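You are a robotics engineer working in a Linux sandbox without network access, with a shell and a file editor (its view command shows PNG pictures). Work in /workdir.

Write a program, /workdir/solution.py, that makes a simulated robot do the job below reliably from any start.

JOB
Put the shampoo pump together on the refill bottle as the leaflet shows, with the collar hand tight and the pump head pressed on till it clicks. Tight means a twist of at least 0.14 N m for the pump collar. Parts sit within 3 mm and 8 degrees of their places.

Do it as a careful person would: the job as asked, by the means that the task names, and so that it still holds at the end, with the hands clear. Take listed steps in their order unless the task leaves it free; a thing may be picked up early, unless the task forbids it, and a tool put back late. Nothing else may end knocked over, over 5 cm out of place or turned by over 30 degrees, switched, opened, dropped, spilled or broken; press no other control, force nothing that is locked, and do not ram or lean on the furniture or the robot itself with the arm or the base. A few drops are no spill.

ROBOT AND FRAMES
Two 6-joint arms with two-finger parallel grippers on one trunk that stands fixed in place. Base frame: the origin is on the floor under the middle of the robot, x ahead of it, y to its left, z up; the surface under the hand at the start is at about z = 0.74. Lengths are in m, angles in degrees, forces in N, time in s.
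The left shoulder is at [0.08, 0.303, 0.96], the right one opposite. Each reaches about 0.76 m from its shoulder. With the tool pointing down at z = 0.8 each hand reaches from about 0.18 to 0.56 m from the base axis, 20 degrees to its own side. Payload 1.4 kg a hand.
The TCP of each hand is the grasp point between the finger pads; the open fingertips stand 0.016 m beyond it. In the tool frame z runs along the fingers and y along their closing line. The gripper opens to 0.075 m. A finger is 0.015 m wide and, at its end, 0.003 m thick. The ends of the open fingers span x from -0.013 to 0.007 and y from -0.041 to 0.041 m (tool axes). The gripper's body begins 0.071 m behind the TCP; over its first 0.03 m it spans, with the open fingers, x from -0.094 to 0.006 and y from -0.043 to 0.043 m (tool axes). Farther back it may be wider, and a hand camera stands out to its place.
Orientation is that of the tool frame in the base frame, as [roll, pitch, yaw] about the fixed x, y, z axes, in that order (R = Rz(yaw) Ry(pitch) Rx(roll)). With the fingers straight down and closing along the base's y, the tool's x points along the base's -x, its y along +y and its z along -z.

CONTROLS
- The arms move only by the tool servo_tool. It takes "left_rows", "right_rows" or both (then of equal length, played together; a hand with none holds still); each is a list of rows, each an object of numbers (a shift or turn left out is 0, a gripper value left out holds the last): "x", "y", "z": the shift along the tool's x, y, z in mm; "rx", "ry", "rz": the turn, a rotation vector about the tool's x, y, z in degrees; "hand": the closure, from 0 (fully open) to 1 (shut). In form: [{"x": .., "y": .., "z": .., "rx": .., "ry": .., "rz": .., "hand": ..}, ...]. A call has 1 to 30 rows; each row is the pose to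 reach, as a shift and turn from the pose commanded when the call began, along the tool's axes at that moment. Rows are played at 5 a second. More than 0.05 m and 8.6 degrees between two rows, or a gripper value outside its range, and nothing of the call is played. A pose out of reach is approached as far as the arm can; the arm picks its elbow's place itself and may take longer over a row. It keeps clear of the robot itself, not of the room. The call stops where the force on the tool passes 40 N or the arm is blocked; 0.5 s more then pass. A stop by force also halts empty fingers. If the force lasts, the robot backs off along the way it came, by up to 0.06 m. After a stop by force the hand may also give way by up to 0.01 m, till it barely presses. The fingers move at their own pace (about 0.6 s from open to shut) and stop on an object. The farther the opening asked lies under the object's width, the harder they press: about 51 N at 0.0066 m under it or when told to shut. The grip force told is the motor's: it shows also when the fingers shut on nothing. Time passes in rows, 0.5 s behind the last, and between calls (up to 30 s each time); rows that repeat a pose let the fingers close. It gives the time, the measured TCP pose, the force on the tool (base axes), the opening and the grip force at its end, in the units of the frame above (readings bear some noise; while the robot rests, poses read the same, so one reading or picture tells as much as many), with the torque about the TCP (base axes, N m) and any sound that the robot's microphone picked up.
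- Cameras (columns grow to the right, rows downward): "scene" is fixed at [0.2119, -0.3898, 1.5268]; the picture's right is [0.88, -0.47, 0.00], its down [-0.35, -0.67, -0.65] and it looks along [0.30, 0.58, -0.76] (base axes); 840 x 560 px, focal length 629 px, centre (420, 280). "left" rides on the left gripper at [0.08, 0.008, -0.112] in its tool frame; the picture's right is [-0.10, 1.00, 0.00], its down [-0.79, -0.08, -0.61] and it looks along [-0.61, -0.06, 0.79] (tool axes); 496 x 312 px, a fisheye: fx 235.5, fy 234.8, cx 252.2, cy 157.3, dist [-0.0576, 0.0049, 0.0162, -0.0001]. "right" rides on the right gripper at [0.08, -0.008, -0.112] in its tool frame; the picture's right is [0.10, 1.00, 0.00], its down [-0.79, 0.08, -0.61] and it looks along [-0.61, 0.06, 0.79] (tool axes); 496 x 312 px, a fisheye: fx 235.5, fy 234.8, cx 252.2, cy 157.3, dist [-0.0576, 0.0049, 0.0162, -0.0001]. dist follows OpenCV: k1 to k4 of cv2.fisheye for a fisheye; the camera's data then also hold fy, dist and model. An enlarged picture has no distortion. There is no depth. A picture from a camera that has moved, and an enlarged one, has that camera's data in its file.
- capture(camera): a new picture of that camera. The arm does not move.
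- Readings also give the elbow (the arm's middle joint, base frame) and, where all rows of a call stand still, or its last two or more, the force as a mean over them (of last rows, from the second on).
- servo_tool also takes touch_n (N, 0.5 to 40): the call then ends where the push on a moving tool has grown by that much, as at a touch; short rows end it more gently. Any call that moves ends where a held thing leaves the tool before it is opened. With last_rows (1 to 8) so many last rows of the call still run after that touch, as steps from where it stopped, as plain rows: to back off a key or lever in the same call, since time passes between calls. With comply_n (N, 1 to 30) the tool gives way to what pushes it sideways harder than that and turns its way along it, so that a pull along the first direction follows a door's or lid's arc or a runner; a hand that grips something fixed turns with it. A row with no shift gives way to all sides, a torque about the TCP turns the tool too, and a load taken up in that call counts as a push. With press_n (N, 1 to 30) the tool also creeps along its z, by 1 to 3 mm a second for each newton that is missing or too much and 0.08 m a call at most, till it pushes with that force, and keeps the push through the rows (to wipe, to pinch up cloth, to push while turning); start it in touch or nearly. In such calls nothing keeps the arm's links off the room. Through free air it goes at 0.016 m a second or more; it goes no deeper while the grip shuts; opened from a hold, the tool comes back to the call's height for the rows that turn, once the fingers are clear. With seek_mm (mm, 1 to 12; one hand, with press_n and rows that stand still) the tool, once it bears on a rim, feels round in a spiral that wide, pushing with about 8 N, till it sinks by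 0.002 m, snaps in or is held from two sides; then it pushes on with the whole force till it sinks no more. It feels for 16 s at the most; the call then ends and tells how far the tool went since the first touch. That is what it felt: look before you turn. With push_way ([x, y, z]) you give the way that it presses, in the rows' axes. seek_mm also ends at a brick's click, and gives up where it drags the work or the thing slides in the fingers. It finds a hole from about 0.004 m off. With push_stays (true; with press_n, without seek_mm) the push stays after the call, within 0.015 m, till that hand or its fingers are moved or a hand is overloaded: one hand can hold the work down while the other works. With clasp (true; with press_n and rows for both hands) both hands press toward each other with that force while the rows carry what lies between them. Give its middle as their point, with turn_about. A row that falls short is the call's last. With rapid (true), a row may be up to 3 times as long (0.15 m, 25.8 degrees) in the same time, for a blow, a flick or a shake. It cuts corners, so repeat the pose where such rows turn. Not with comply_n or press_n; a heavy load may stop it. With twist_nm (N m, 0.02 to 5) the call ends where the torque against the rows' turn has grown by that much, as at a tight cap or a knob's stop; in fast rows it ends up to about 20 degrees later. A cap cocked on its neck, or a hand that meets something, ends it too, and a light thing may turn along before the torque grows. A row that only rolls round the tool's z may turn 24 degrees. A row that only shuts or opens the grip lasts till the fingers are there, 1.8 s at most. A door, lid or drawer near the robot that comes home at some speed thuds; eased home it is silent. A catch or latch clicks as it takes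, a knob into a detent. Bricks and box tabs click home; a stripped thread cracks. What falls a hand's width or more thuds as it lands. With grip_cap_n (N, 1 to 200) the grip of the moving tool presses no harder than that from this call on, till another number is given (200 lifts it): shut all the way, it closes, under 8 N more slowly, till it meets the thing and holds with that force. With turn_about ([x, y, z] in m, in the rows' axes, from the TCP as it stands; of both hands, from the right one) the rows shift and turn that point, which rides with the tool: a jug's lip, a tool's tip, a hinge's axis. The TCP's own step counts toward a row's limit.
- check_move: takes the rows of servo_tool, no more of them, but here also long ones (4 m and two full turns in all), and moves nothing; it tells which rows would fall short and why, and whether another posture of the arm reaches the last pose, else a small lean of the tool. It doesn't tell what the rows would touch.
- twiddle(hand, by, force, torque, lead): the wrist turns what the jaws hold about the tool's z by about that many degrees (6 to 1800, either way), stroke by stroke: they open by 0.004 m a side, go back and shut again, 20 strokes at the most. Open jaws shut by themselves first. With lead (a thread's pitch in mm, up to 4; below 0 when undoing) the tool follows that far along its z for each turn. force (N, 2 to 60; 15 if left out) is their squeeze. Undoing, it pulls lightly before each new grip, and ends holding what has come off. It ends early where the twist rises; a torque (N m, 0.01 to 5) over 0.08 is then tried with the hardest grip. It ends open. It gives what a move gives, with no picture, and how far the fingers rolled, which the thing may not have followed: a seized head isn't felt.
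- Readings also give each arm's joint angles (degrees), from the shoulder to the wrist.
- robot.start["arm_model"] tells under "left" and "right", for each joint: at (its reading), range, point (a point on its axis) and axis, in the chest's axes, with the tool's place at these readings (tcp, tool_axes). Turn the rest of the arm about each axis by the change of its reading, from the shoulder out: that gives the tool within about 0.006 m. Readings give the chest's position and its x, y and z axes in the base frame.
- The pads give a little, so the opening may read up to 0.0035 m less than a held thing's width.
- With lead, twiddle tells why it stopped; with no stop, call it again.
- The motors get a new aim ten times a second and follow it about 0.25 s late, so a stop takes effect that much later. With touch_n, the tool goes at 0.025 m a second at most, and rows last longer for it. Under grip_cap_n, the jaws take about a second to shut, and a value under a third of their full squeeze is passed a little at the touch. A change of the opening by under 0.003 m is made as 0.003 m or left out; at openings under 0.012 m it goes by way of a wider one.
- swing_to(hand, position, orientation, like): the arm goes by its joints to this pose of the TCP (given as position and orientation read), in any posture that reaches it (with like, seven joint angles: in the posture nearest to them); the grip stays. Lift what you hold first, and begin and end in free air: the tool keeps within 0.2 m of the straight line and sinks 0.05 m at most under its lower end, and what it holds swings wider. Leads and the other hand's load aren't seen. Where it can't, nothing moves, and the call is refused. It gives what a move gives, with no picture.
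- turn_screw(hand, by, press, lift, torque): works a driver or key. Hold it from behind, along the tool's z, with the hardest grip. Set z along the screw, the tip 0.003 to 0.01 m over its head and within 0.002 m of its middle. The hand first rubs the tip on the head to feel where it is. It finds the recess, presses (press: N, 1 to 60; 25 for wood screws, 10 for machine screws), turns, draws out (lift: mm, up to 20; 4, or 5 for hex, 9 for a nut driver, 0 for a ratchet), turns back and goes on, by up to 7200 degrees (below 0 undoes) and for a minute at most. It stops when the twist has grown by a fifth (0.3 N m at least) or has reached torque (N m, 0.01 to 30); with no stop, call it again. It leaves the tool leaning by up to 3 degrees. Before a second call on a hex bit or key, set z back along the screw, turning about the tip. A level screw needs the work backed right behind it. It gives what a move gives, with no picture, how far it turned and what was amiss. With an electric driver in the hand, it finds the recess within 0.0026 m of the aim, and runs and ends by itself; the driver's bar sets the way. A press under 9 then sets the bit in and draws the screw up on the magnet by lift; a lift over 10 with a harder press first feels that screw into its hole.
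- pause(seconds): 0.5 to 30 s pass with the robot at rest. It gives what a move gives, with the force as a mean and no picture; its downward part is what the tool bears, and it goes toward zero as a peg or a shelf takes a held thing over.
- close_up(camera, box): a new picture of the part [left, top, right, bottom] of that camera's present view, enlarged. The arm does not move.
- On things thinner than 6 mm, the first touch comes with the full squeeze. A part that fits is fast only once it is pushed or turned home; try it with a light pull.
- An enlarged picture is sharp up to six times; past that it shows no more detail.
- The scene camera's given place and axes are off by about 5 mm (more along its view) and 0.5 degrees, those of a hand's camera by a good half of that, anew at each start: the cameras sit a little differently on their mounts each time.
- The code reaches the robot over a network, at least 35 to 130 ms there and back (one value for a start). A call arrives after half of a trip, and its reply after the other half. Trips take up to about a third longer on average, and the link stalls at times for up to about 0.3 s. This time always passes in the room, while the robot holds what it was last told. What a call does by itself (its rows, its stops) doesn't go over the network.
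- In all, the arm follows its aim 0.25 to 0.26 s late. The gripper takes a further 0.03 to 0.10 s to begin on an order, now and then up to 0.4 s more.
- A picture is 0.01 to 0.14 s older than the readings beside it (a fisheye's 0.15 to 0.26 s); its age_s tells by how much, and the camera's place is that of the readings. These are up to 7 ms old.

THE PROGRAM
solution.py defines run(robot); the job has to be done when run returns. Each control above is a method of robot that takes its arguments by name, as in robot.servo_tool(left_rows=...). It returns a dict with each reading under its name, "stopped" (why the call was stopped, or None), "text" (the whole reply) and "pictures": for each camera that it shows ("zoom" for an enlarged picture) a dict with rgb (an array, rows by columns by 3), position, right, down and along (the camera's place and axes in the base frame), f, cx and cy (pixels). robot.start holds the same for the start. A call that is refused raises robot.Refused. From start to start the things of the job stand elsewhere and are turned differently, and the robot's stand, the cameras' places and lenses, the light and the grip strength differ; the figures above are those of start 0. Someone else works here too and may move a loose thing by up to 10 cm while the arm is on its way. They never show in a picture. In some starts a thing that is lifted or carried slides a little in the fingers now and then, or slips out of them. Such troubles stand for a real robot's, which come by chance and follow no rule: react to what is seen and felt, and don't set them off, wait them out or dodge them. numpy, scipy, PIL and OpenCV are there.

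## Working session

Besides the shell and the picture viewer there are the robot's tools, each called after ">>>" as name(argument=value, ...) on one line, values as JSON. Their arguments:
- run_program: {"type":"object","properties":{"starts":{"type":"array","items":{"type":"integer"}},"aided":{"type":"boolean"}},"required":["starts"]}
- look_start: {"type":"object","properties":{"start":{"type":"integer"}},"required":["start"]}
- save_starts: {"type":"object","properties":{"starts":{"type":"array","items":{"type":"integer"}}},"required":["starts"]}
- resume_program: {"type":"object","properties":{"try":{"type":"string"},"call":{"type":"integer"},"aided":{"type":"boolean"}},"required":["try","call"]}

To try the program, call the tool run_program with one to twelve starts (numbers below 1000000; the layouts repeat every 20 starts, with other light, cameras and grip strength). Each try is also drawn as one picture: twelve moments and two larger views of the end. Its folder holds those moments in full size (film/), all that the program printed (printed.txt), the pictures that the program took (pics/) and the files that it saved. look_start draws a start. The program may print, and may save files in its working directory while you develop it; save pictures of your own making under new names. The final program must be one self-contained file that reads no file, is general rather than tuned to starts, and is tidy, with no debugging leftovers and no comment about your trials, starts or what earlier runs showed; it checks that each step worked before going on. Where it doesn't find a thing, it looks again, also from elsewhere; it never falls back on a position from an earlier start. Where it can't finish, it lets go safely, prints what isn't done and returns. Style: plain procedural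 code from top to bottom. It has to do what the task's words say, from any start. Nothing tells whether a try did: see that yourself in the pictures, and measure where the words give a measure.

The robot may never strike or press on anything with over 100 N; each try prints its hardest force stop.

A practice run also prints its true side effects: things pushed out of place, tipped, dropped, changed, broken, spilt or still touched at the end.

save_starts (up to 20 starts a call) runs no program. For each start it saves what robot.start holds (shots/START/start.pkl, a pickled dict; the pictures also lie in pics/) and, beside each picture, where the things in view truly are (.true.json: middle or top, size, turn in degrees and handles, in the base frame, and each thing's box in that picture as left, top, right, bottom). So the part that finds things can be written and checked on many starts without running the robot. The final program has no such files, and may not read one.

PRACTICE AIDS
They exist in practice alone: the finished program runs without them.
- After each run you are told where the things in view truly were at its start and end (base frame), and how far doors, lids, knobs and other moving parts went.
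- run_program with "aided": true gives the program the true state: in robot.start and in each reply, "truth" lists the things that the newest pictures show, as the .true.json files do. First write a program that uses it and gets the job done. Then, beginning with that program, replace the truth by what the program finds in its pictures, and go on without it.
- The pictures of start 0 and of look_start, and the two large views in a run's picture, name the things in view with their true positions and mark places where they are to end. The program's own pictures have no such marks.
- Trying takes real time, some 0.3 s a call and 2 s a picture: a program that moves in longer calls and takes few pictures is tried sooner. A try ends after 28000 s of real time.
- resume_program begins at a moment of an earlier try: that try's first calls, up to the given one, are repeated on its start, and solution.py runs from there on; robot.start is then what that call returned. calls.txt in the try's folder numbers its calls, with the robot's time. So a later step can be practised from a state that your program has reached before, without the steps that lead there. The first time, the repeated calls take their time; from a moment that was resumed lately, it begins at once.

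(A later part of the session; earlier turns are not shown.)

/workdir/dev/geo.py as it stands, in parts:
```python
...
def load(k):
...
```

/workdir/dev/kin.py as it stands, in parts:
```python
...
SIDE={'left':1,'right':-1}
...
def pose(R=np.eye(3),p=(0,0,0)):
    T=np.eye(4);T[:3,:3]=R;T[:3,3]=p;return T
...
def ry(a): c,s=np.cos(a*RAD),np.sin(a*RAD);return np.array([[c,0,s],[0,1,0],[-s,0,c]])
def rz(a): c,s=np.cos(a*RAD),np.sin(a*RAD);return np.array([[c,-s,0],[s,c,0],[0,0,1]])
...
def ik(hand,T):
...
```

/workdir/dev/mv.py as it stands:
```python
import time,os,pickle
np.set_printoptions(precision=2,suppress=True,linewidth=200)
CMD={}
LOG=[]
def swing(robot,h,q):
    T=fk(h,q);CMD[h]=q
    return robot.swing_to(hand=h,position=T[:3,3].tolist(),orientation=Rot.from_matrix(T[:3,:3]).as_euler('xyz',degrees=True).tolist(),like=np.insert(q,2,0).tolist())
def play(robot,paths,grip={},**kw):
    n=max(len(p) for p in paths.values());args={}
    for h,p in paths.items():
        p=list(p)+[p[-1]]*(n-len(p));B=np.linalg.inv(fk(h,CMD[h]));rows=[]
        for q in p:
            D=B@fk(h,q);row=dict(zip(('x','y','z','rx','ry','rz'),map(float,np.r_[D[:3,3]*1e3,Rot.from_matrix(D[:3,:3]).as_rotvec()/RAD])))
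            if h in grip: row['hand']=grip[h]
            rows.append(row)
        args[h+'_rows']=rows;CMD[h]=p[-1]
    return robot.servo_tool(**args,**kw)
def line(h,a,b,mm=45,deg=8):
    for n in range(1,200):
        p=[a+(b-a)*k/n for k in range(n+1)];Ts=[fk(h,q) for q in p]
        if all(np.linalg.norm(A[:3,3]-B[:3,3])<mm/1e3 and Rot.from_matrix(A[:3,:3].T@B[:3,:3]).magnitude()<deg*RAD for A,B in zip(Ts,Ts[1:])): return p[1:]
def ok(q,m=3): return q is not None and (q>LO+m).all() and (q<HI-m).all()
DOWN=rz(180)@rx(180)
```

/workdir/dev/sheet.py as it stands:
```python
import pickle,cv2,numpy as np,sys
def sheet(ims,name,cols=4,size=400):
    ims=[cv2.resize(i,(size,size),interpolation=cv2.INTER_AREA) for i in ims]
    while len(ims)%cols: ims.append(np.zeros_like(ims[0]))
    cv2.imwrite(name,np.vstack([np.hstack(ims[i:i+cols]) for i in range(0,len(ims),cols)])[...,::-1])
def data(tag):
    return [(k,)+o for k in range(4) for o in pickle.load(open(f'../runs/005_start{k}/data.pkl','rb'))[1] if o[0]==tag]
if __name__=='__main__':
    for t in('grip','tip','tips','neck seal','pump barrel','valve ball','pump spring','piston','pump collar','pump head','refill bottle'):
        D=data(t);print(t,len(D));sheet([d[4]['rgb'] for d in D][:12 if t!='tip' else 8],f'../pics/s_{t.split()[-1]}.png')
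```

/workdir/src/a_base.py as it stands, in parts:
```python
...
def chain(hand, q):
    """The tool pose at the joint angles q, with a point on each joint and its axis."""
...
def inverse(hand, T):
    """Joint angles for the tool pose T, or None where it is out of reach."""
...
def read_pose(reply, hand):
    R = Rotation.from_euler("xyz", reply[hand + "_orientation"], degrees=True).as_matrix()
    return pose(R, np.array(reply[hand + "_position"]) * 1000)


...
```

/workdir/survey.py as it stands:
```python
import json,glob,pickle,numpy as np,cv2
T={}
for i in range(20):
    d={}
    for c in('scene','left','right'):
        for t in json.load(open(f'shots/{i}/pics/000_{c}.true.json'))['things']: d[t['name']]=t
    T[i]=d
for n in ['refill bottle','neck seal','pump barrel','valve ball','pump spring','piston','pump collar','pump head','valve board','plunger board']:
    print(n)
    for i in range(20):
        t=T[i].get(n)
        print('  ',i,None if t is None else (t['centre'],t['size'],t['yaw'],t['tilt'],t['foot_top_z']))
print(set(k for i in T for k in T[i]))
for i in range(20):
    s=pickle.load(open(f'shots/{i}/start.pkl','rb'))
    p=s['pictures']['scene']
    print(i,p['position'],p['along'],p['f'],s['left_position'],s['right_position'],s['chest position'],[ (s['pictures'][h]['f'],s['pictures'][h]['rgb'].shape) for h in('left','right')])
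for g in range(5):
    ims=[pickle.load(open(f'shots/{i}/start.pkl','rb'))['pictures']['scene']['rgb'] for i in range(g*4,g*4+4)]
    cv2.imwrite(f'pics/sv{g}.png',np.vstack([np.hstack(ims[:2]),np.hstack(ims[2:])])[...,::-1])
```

View /workdir/pics/v.png

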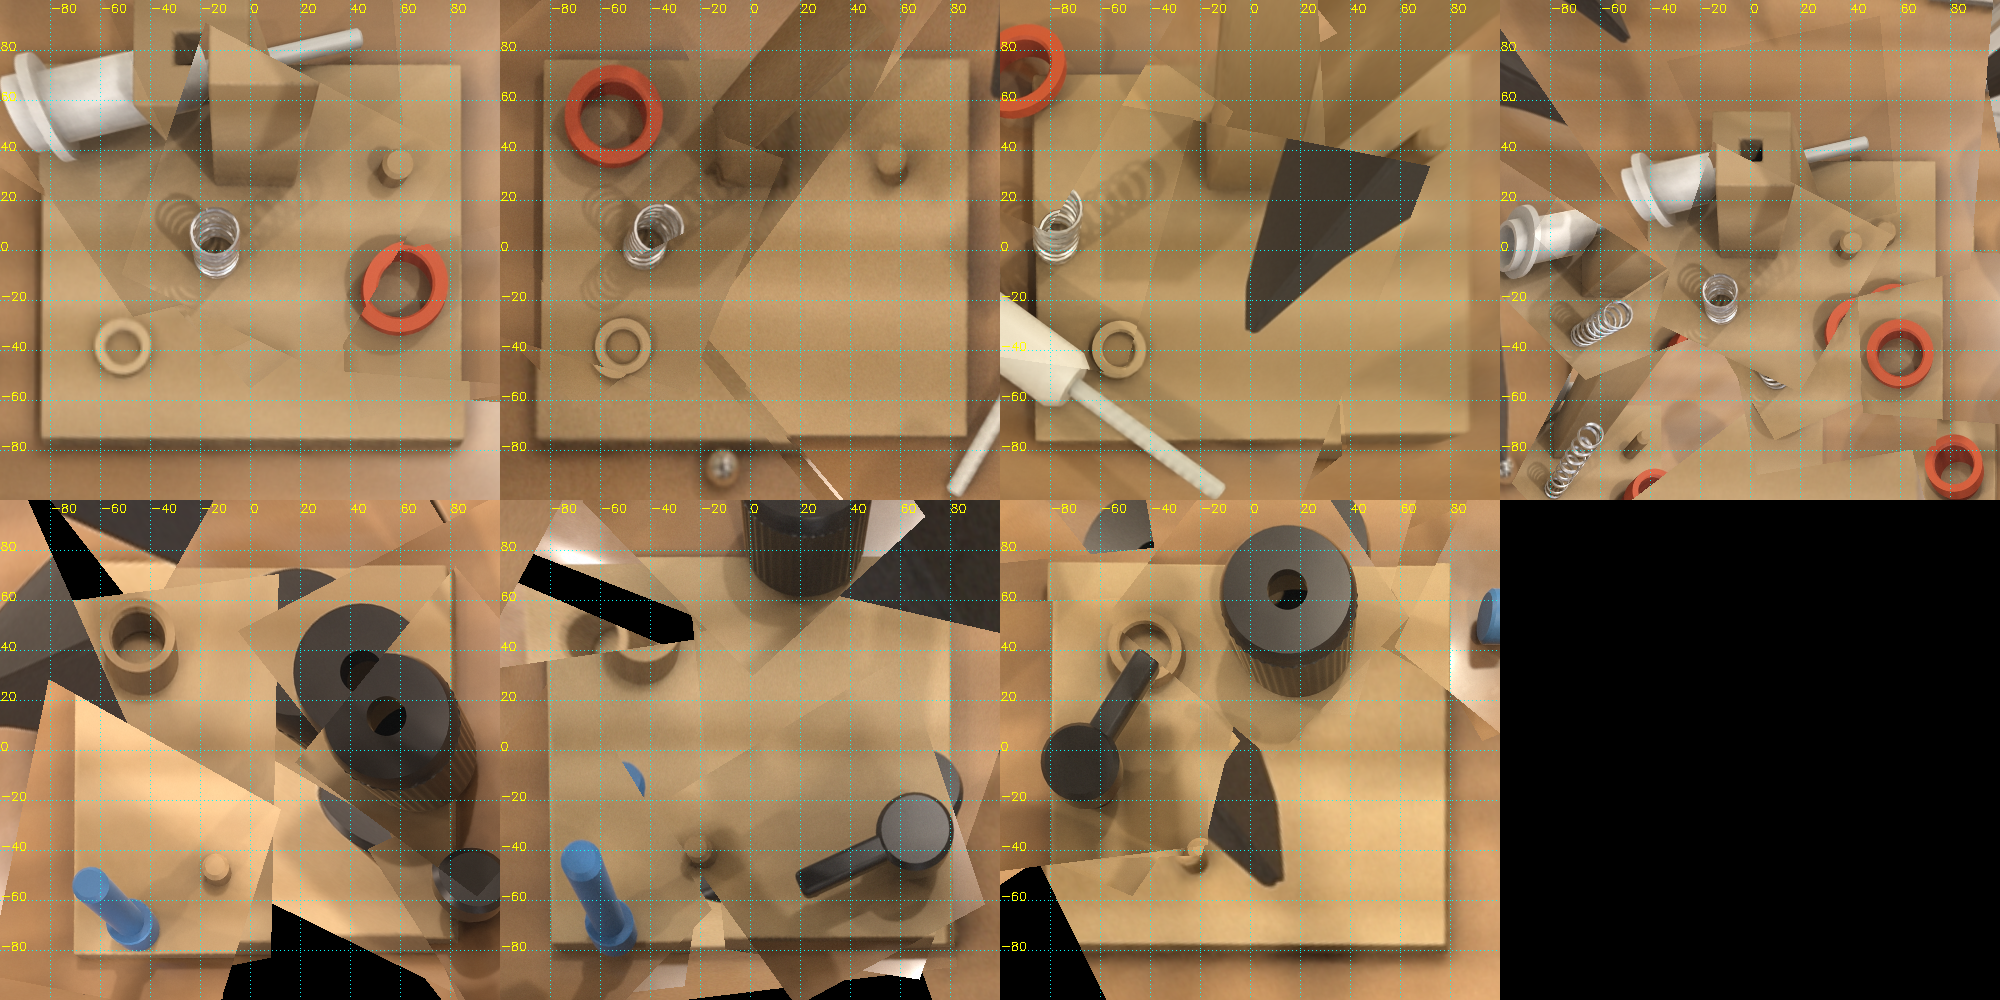

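```bash
cd /workdir
cd dev; cat > e4.py <<'E'
def run(robot):
    n=int(os.getcwd().split('start')[-1]);rng=np.random.default_rng(n);out=[]
    q={'left':ik('left',pose(rz(-40)@ry(-10)@DOWN,[.36,.17,.97])),'right':ik('right',pose(rz(20)@ry(-35)@DOWN,[.48,-.25,.95]))}
    for h in SIDE: r=swing(robot,h,q[h])
    def go(paths):
        r=play(robot,paths);out.append(({h:np.array(p) for h,p in paths.items()},{k:v for k,v in r.items() if k not in('pictures','text')}));return r
    sg=np.array([1,1,-1,1,1,1.])
    for d in [2,2.2,2.4,2.6,2.3,2,1.7,1.4,1.1,.8,.5,.2,0,-.2,-.2,.3,.6,.9,1.2,1.5,1.7]:
        go({h:[q[h]+sg*d]*2 for h in SIDE})
    cur={h:CMD[h] for h in SIDE}
    for k in range(14):
        d=rng.choice([-1,1],6)*rng.uniform(1.5,3,6);d=np.where(abs(cur['left']+d-q['left'])>4,-d,d);m=[3,8][k%2]
        go({h:[cur[h]+d*min((i+1)/m,1) for i in range(m+1)] for h in SIDE});cur={h:CMD[h] for h in SIDE}
        if k%4==0: go({h:[cur[h]]*3 for h in SIDE})
    pickle.dump(out,open('data.pkl','wb'))
E
cat kin.py mv.py e4.py > ../solution.py
```

```text
(no output)
```

>>> run_program(starts=[0,1,2,3])

```text
start 0: the program ran to its end; ended at 55 s after 41 calls; force stops 0; side effects: none; picture: runs/006_start0/film.png
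truly, at the start (base frame, m): refill bottle middle [0.518, 0.146, 0.801], turned -103.0 degrees; neck seal middle [0.496, 0.26, 0.753], turned 87.0 degrees; pump barrel middle [0.58, 0.337, 0.759], turned -163.0 degrees; pump spring middle [0.511, 0.335, 0.763], turned 21.0 degrees; piston middle [0.471, -0.007, 0.773], turned -134.0 degrees; pump collar middle [0.505, -0.138, 0.766], turned 87.0 degrees; pump head middle [0.441, -0.161, 0.752], turned -112.0 degrees; valve board middle [0.515, 0.32, 0.78], turned -90.0 degrees; plunger board middle [0.523, -0.073, 0.748], turned -103.0 degrees
truly, at the end (base frame, m): refill bottle middle [0.518, 0.146, 0.801], turned -103.0 degrees; neck seal middle [0.496, 0.26, 0.753], turned 87.0 degrees; pump barrel middle [0.58, 0.337, 0.759], turned -163.0 degrees; valve ball middle [0.468, 0.438, 0.746], turned -165.0 degrees; pump spring middle [0.511, 0.335, 0.763], turned 21.0 degrees; piston middle [0.471, -0.007, 0.773], turned -134.0 degrees; pump collar middle [0.505, -0.138, 0.766], turned 87.0 degrees; pump head middle [0.441, -0.161, 0.752], turned -112.0 degrees; plunger board middle [0.523, -0.073, 0.748], turned -103.0 degrees; valve board middle [0.515, 0.32, 0.78], turned -90.0 degrees; shampoo pump leaflet middle [0.764, 0.02, 0.873], turned -96.0 degrees; tape measure middle [0.85, -0.37, 0.773], turned -65.0 degrees

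start 1: the program ran to its end; ended at 57 s after 41 calls; force stops 0; side effects: none; picture: runs/006_start1/film.png
truly, at the start (base frame, m): refill bottle middle [0.527, -0.008, 0.801], turned -68.0 degrees; neck seal middle [0.577, 0.255, 0.75], turned 115.0 degrees; pump barrel middle [0.447, 0.221, 0.761], turned -29.0 degrees; valve ball middle [0.463, 0.32, 0.746], turned -110.0 degrees; pump spring middle [0.508, 0.236, 0.763], turned -7.0 degrees; piston middle [0.568, -0.323, 0.748], turned -176.0 degrees; pump collar middle [0.568, -0.221, 0.766], turned 81.0 degrees; pump head middle [0.528, -0.147, 0.76], turned -36.0 degrees; plunger board middle [0.525, -0.202, 0.748], turned -94.0 degrees
truly, at the end (base frame, m): refill bottle middle [0.527, -0.008, 0.801], turned -68.0 degrees; neck seal middle [0.577, 0.255, 0.75], turned 115.0 degrees; pump barrel middle [0.447, 0.221, 0.761], turned -29.0 degrees; valve ball middle [0.463, 0.32, 0.746], turned -110.0 degrees; pump spring middle [0.508, 0.236, 0.763], turned -7.0 degrees; piston middle [0.568, -0.323, 0.748], turned -176.0 degrees; pump collar middle [0.568, -0.221, 0.766], turned 81.0 degrees; pump head middle [0.528, -0.147, 0.76], turned -36.0 degrees; plunger board middle [0.525, -0.202, 0.748], turned -94.0 degrees; valve board middle [0.513, 0.159, 0.78], turned -85.0 degrees; shampoo pump leaflet middle [0.784, 0.026, 0.873], turned -93.0 degrees

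start 2: the program ran to its end; ended at 54 s after 41 calls; force stops 0; side effects: none; picture: runs/006_start2/film.png
truly, at the start (base frame, m): refill bottle middle [0.51, 0.134, 0.801], turned -100.0 degrees; neck seal middle [0.563, 0.378, 0.753], turned -23.0 degrees; pump barrel middle [0.474, 0.208, 0.751], turned 80.0 degrees; valve ball middle [0.429, 0.33, 0.746], turned -141.0 degrees; pump spring middle [0.515, 0.364, 0.763], turned -13.0 degrees; piston middle [0.437, -0.017, 0.773], turned -1.0 degrees; pump collar middle [0.594, -0.086, 0.764], turned -118.0 degrees; pump head middle [0.463, -0.119, 0.76], turned 115.0 degrees
truly, at the end (base frame, m): refill bottle middle [0.51, 0.134, 0.801], turned -100.0 degrees; neck seal middle [0.563, 0.378, 0.753], turned -23.0 degrees; pump barrel middle [0.474, 0.208, 0.751], turned 80.0 degrees; valve ball middle [0.429, 0.33, 0.746], turned -141.0 degrees; pump spring middle [0.515, 0.364, 0.763], turned -13.0 degrees; piston middle [0.437, -0.017, 0.773], turned -1.0 degrees; pump collar middle [0.594, -0.086, 0.764], turned -118.0 degrees; pump head middle [0.463, -0.119, 0.76], turned 115.0 degrees; plunger board middle [0.51, -0.07, 0.748], turned -89.0 degrees; valve board middle [0.515, 0.32, 0.78], turned -90.0 degrees; tape measure middle [0.85, -0.37, 0.773], turned -65.0 degrees

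start 3: the program ran to its end; ended at 55 s after 41 calls; force stops 0; side effects: none; picture: runs/006_start3/film.png
truly, at the start (base frame, m): refill bottle middle [0.508, 0.17, 0.801], turned -77.0 degrees; neck seal middle [0.443, 0.34, 0.753], turned -94.0 degrees; pump barrel middle [0.59, 0.421, 0.755], turned 64.0 degrees; valve ball middle [0.482, 0.495, 0.746], turned 47.0 degrees; pump spring middle [0.542, 0.472, 0.749], turned -1.0 degrees; piston middle [0.57, -0.026, 0.773], turned 110.0 degrees; pump collar middle [0.491, -0.059, 0.766], turned -10.0 degrees; pump head middle [0.459, 0.044, 0.76], turned -26.0 degrees; valve board middle [0.515, 0.37, 0.78], turned -90.0 degrees
truly, at the end (base frame, m): refill bottle middle [0.508, 0.17, 0.801], turned -77.0 degrees; neck seal middle [0.443, 0.34, 0.753], turned -94.0 degrees; pump barrel middle [0.59, 0.421, 0.755], turned 64.0 degrees; valve ball middle [0.482, 0.495, 0.746], turned 47.0 degrees; pump spring middle [0.542, 0.472, 0.749], turned -1.0 degrees; piston middle [0.57, -0.026, 0.773], turned 110.0 degrees; pump collar middle [0.491, -0.059, 0.766], turned -10.0 degrees; pump head middle [0.459, 0.044, 0.76], turned -26.0 degrees; plunger board middle [0.515, -0.005, 0.748], turned -90.0 degrees; valve board middle [0.515, 0.37, 0.78], turned -90.0 degrees; tape measure middle [0.85, -0.32, 0.773], turned -65.0 degrees; shampoo pump leaflet middle [0.768, 0.118, 0.873], turned -84.0 degrees
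```

```bash
cd /workdir/dev; cat > f4.py <<'E'
from geo import *
for k in range(4):
  out=pickle.load(open(f'../runs/006_start{k}/data.pkl','rb'))
  for h in SIDE:
    C=np.array([p[h][-1] for p,r in out]);Q=np.array([inverse(h,read_pose(r,h)) for p,r in out])
    if k==0 and h=='left':
        for c,q,(p,r) in zip(C,Q,out): print((c-C[0]),q-c,r[h+'_force'],r['time'])
    d=np.sign(np.diff(C,axis=0))[20:];E=(Q-C)[21:];s=abs(d).sum(1)>0;d,E=d[s],E[s]
    b=np.array([np.linalg.lstsq(np.c_[np.ones(len(d)),-d[:,j]],E[:,j],rcond=None)[0] for j in range(6)]);print(k,h,'bias',b[:,0],'play',b[:,1],'rest',(E-b[:,0]+b[:,1]*d).std(0))
E
python3 f4.py
```

```text
[0. 0. 0. 0. 0. 0.] [-0.23 -0.79  1.12 -0.59 -0.32 -0.33] [-2.5, 1.2, -2.0] 3.5
[ 0.2  0.2 -0.2  0.2  0.2  0.2] [-0.23 -0.62  0.71 -0.47 -0.4  -0.53] [-1.8, 2.0, -0.5] 4.5
[ 0.4  0.4 -0.4  0.4  0.4  0.4] [-0.42 -0.81  0.88 -0.65 -0.6  -0.72] [-3.4, 2.0, -0.6] 5.5
[ 0.6  0.6 -0.6  0.6  0.6  0.6] [-0.3  -0.72  0.75 -0.61 -0.37 -0.41] [-2.5, 1.8, -2.1] 6.5
[ 0.3  0.3 -0.3  0.3  0.3  0.3] [-0.   -0.4   0.43 -0.3  -0.07 -0.12] [-2.0, 0.3, -0.9] 7.5
[0. 0. 0. 0. 0. 0.] [ 0.14 -0.09  0.05  0.07  0.22  0.13] [-1.0, 1.2, -0.2] 8.5
[-0.3 -0.3  0.3 -0.3 -0.3 -0.3] [ 0.23  0.18 -0.19  0.32  0.19  0.32] [-1.7, -0.1, -1.7] 9.5
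[-0.6 -0.6  0.6 -0.6 -0.6 -0.6] [ 0.19  0.49 -0.55  0.49  0.33  0.49] [-0.5, 0.3, -1.0] 10.5
[-0.9 -0.9  0.9 -0.9 -0.9 -0.9] [ 0.36  0.76 -0.72  0.64  0.45  0.36] [1.1, -2.7, -0.1] 11.5
[-1.2 -1.2  1.2 -1.2 -1.2 -1.2] [ 0.31  0.8  -0.61  0.54  0.46  0.53] [2.1, -1.3, 0.1] 12.5
[-1.5 -1.5  1.5 -1.5 -1.5 -1.5] [ 0.49  0.81 -0.57  0.55  0.51  0.32] [2.8, -2.4, 1.1] 13.5
[-1.8 -1.8  1.8 -1.8 -1.8 -1.8] [ 0.32  0.76 -0.54  0.64  0.51  0.36] [2.5, -1.6, 1.4] 14.5
[-2. -2.  2. -2. -2. -2.] [ 0.32  0.65 -0.33  0.46  0.53  0.57] [1.6, -1.9, 0.5] 15.7
[-2.2 -2.2  2.2 -2.2 -2.2 -2.2] [ 0.32  0.76 -0.45  0.55  0.42  0.39] [2.8, -2.2, 1.8] 16.7
[-2.2 -2.2  2.2 -2.2 -2.2 -2.2] [ 0.3   0.75 -0.44  0.55  0.42  0.37] [1.7, -1.0, 0.6] 17.7
[-1.7 -1.7  1.7 -1.7 -1.7 -1.7] [-0.07  0.19  0.19 -0.13 -0.01 -0.1 ] [0.7, -0.3, 0.0] 18.7
[-1.4 -1.4  1.4 -1.4 -1.4 -1.4] [-0.22 -0.1   0.41 -0.37 -0.3  -0.35] [-0.4, 0.6, -0.2] 19.7
[-1.1 -1.1  1.1 -1.1 -1.1 -1.1] [-0.32 -0.26  0.34 -0.21 -0.31 -0.56] [-1.5, 1.9, -0.5] 20.7
[-0.8 -0.8  0.8 -0.8 -0.8 -0.8] [-0.34 -0.51  0.59 -0.36 -0.37 -0.29] [-2.1, 3.1, -1.6] 21.7
[-0.5 -0.5  0.5 -0.5 -0.5 -0.5] [-0.38 -0.71  0.74 -0.54 -0.54 -0.54] [-2.4, 1.2, -1.1] 22.7
[-0.3 -0.3  0.3 -0.3 -0.3 -0.3] [-0.44 -0.89  0.9  -0.72 -0.72 -0.6 ] [-2.4, 1.1, -0.5] 23.7
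[ 1.22 -3.02  3.17 -2.71 -2.89 -2.62] [-0.11  0.56 -0.14  0.24  0.51  0.62] [2.1, -1.2, 0.2] 25.1
[ 1.22 -3.02  3.17 -2.71 -2.89 -2.62] [-0.11  0.54 -0.11  0.24  0.51  0.63] [1.9, -1.0, 1.5] 26.3
[-1.56 -1.47  0.57 -0.95 -0.1  -4.93] [ 0.32 -0.68  0.66 -0.37 -0.55  0.43] [-2.0, 1.0, -1.1] 28.7
[-3.25 -3.98 -1.9  -3.37 -2.17 -1.93] [ 0.27  0.8   0.43  0.51  0.41 -0.49] [-0.5, -1.2, -1.5] 30.1
[-0.72 -1.89 -0.19 -0.79  0.11  0.03] [-0.3  -0.41 -0.43 -0.18 -0.32 -0.3 ] [-0.4, 1.1, 0.6] 32.5
[-2.75 -4.25  1.79  1.6  -1.89 -2.05] [ 0.49  0.59 -0.3  -0.44  0.45  0.44] [2.3, -1.3, 1.0] 34.0
[-2.75 -4.25  1.79  1.6  -1.89 -2.05] [ 0.48  0.56 -0.27 -0.45  0.45  0.43] [2.0, -0.6, 1.0] 35.2
[-4.38 -1.5  -0.89 -0.25  0.92 -0.47] [ 0.34 -0.68  0.68  0.4  -0.38 -0.29] [-2.2, 1.0, -0.2] 37.6
[-1.68 -3.35  0.69 -2.36 -0.88 -2.1 ] [-0.25  0.46 -0.16  0.44  0.35  0.38] [1.9, -0.2, 1.4] 39.0
[ 0.12 -0.43  2.73 -4.02  1.57  0.79] [-0.3  -0.75 -0.31  0.39 -0.62 -0.21] [-0.4, 0.2, 0.9] 41.4
[-2.02 -2.86 -0.26 -1.1  -0.62 -1.85] [ 0.31  0.54  0.52 -0.26  0.42  0.49] [0.7, -0.1, -0.7] 42.8
[-2.02 -2.86 -0.26 -1.1  -0.62 -1.85] [ 0.3   0.53  0.53 -0.26  0.42  0.47] [0.3, -1.0, -0.4] 44.0
[-4.14 -5.47  2.31  1.8  -2.3   0.75] [ 0.26  0.48 -0.07 -0.47  0.38 -0.19] [0.5, -0.2, -0.1] 46.5
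[-1.35 -2.49  5.24  0.08  0.66 -2.09] [-0.19 -0.55 -0.51  0.42 -0.48  0.69] [0.6, 0.6, 1.1] 47.9
[-4.05  0.39  3.35 -2.23 -1.5  -4.99] [ 0.48 -0.67  0.66  0.43  0.67  0.58] [-1.1, 0.7, -1.1] 50.3
[-2.51 -2.19  4.87  0.41 -3.77 -2.09] [-0.27  0.69 -0.27 -0.33  0.4  -0.39] [1.6, 0.1, -0.5] 51.7
[-2.51 -2.19  4.87  0.41 -3.77 -2.09] [-0.25  0.74 -0.34 -0.21  0.43 -0.36] [2.1, -1.2, 0.3] 52.9
[-4.53 -4.33  1.92 -1.94 -1.88 -3.95] [ 0.34  0.69  0.77  0.43 -0.34  0.42] [-0.8, -0.5, -1.7] 55.3
0 left bias [ 0.06 -0.01  0.17  0.03  0.    0.1 ] play [0.3  0.61 0.45 0.38 0.45 0.41] rest [0.08 0.11 0.13 0.09 0.1  0.1 ]
0 right bias [-0.03 -0.01  0.18 -0.1  -0.04  0.  ] play [0.3  0.59 0.43 0.49 0.38 0.46] rest [0.11 0.12 0.19 0.32 0.14 0.13]
1 left bias [-0.01 -0.11  0.18  0.01 -0.   -0.04] play [0.29 0.71 0.52 0.41 0.45 0.35] rest [0.13 0.13 0.29 0.2  0.18 0.14]
1 right bias [-0.   -0.01  0.07  0.16  0.   -0.08] play [0.24 0.72 0.57 0.54 0.43 0.33] rest [0.08 0.12 0.18 0.19 0.1  0.09]
2 left bias [-0.02  0.    0.11  0.02  0.01 -0.01] play [0.23 0.64 0.46 0.43 0.5  0.48] rest [0.1  0.12 0.12 0.14 0.13 0.07]
2 right bias [ 0.   -0.05  0.22 -0.08  0.01  0.01] play [0.26 0.77 0.51 0.55 0.31 0.44] rest [0.07 0.15 0.28 0.28 0.11 0.12]
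3 left bias [-0.03 -0.01  0.15  0.05 -0.05  0.  ] play [0.2  0.63 0.47 0.38 0.46 0.36] rest [0.1  0.13 0.14 0.13 0.18 0.16]
3 right bias [-0.02 -0.01  0.25 -0.1  -0.01  0.01] play [0.31 0.6  0.61 0.52 0.37 0.38] rest [0.07 0.11 0.24 0.19 0.14 0.12]
```

```bash
cd /workdir/dev; cat > f4.py <<'E'
from geo import *
for k in range(4):
  out=pickle.load(open(f'../runs/006_start{k}/data.pkl','rb'))
  for h in SIDE:
    C=np.array([p[h][-1] for p,r in out]);Q=np.array([inverse(h,read_pose(r,h)) for p,r in out]);TQ=[]
    for q,(p,r) in zip(Q,out):
        T,P,A=chain(h,q);TQ.append(np.cross(A,(T[:3,3]-P)/1e3)@r.get(h+'_mean force',r[h+'_force'])+A@r[h+'_wrist_torque'])
    TQ=np.array(TQ);E=Q-C;f=[np.polyfit(E[:,j],TQ[:,j],1) for j in range(6)];print(k,h,np.array(f).T.round(3).tolist(),np.array([(TQ[:,j]-np.polyval(f[j],E[:,j])).std() for j in range(6)]))
print(out[5][1])
E
python3 f4.py; cd ..; python3 survey.py 2>/dev/null | sed -n '169,211p' | awk '{printf "%s ", $0; if (NR%3==0) print ""}' | sed 's/\[0.1[67], 0.15, 0.0[0-9]*\],//g; s/, 0, \[0.74[^]]*\]//g'
```

```text
0 left [[0.471, -0.149, 1.117, -0.572, -0.054, 0.044], [-0.028, 0.075, -0.076, -0.006, -0.004, 0.005]] [0.19 0.27 0.42 0.44 0.11 0.03]
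0 right [[0.212, -0.174, 1.114, -0.262, 0.007, 0.045], [0.025, 0.13, -0.221, -0.06, 0.004, 0.005]] [0.23 0.36 0.51 0.5  0.1  0.04]
1 left [[0.396, -0.179, 1.086, -0.606, -0.001, 0.077], [0.005, 0.004, -0.103, 0.014, -0.008, 0.003]] [0.18 0.32 0.46 0.42 0.12 0.04]
1 right [[0.545, -0.046, 1.213, -0.482, -0.024, 0.098], [0.007, 0.133, 0.033, 0.112, -0.008, 0.017]] [0.19 0.41 0.4  0.49 0.09 0.04]
2 left [[0.531, -0.233, 1.406, -0.532, 0.005, 0.04], [0.007, 0.052, -0.143, -0.059, 0.006, -0.009]] [0.13 0.31 0.43 0.46 0.1  0.04]
2 right [[0.711, -0.171, 1.38, -0.643, -0.071, 0.08], [-0.067, 0.051, -0.188, -0.048, 0.035, -0.009]] [0.17 0.43 0.48 0.51 0.1  0.04]
3 left [[0.508, -0.266, 1.361, -0.529, -0.037, 0.046], [-0.035, 0.138, -0.047, 0.026, 0.012, -0.008]] [0.18 0.32 0.41 0.48 0.1  0.03]
3 right [[0.548, -0.139, 1.096, -0.4, -0.117, 0.087], [0.034, 0.108, -0.113, 0.013, -0.01, 0.003]] [0.18 0.35 0.44 0.54 0.08 0.03]
{'stopped': None, 'time': 8.2, 'left_position': [0.3559, 0.1635, 0.9674], 'left_orientation': [179.1, 7.1, 140.3], 'left_force': [0.1, -0.4, 0.2], 'left_wrist_torque': [0.02, -0.02, 0.02], 'left_grip_width': 0.075, 'left_finger_force': 0.0, 'left_joint angles': [26.2, 14.5, 0.0, 90.2, 68.1, 89.2, -13.5], 'left_elbow': [0.1371, 0.2621, 1.2161], 'right_position': [0.4789, -0.2395, 0.9436], 'right_orientation': [-179.8, 32.4, -161.0], 'right_force': [0.3, 0.8, -0.1], 'right_wrist_torque': [0.01, 0.03, 0.02], 'right_grip_width': 0.075, 'right_finger_force': 0.0, 'right_joint angles': [6.8, 14.3, 0.0, 99.9, 34.0, 83.7, -10.3], 'right_elbow': [0.1438, -0.2901, 1.216], "left joints allow a turn about the tool's z of": [110.0, -140.0], "right joints allow a turn about the tool's z of": [130.0, -110.0], 'chest position': [-0.0, 0.0001, 0.9601], 'chest axes': [[1.0, 0.0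, 0.0], [0.0, 1.0, 0.0], [0.0, 0.0, 1.0]]}
valve board    0 ([0.515, 0.32, 0.78],  -90.0)    1 None 
   2 None    3 ([0.515, 0.37, 0.78],  -90.0)    4 ([0.515, 0.27, 0.78],  -90.0) 
   5 ([0.518, 0.283, 0.78],  -90.0)    6 ([0.552, 0.233, 0.78],  -83.0)    7 ([0.512, 0.313, 0.78],  -87.0) 
   8 ([0.533, 0.263, 0.78],  -95.0)    9 None    10 ([0.515, 0.27, 0.78],  -90.0) 
   11 ([0.515, 0.17, 0.78],  -90.0)    12 ([0.529, 0.215, 0.78],  -92.0)    13 ([0.514, 0.157, 0.78],  -96.0) 
   14 None    15 ([0.515, 0.22, 0.78],  -90.0)    16 ([0.528, 0.207, 0.78],  -86.0) 
   17 ([0.523, 0.222, 0.78],  -86.0)    18 ([0.515, 0.17, 0.78],  -90.0)    19 ([0.526, 0.27, 0.78],  -92.0) 
plunger board    0 ([0.523, -0.073, 0.748],  -103.0)    1 ([0.525, -0.202, 0.748],  -94.0) 
   2 None    3 None    4 ([0.518, -0.102, 0.748],  -90.0) 
   5 ([0.509, -0.121, 0.748],  -99.0)    6 ([0.515, -0.155, 0.748],  -90.0)    7 None 
   8 ([0.506, -0.11, 0.748],  -86.0)    9 ([0.501, -0.199, 0.748],  -82.0)    10 None 
   11 ([0.512, -0.161, 0.748],  -96.0)    12 ([0.506, -0.152, 0.748],  -87.0)    13 ([0.505, -0.236, 0.748],  -96.0) 
   14 None    15 ([0.515, -0.155, 0.748],  -90.0)    16 ([0.515, -0.155, 0.748],  -90.0) 
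   17 ([0.515, -0.155, 0.748],  -90.0)    18 ([0.515, -0.211, 0.748],  -77.0)    19 None 
{'refill bottle', 'plunger board', 'pump collar', 'piston', 'pump barrel', 'valve board', 'neck seal', 'pump head', 'valve ball', 'pump spring'} 
```

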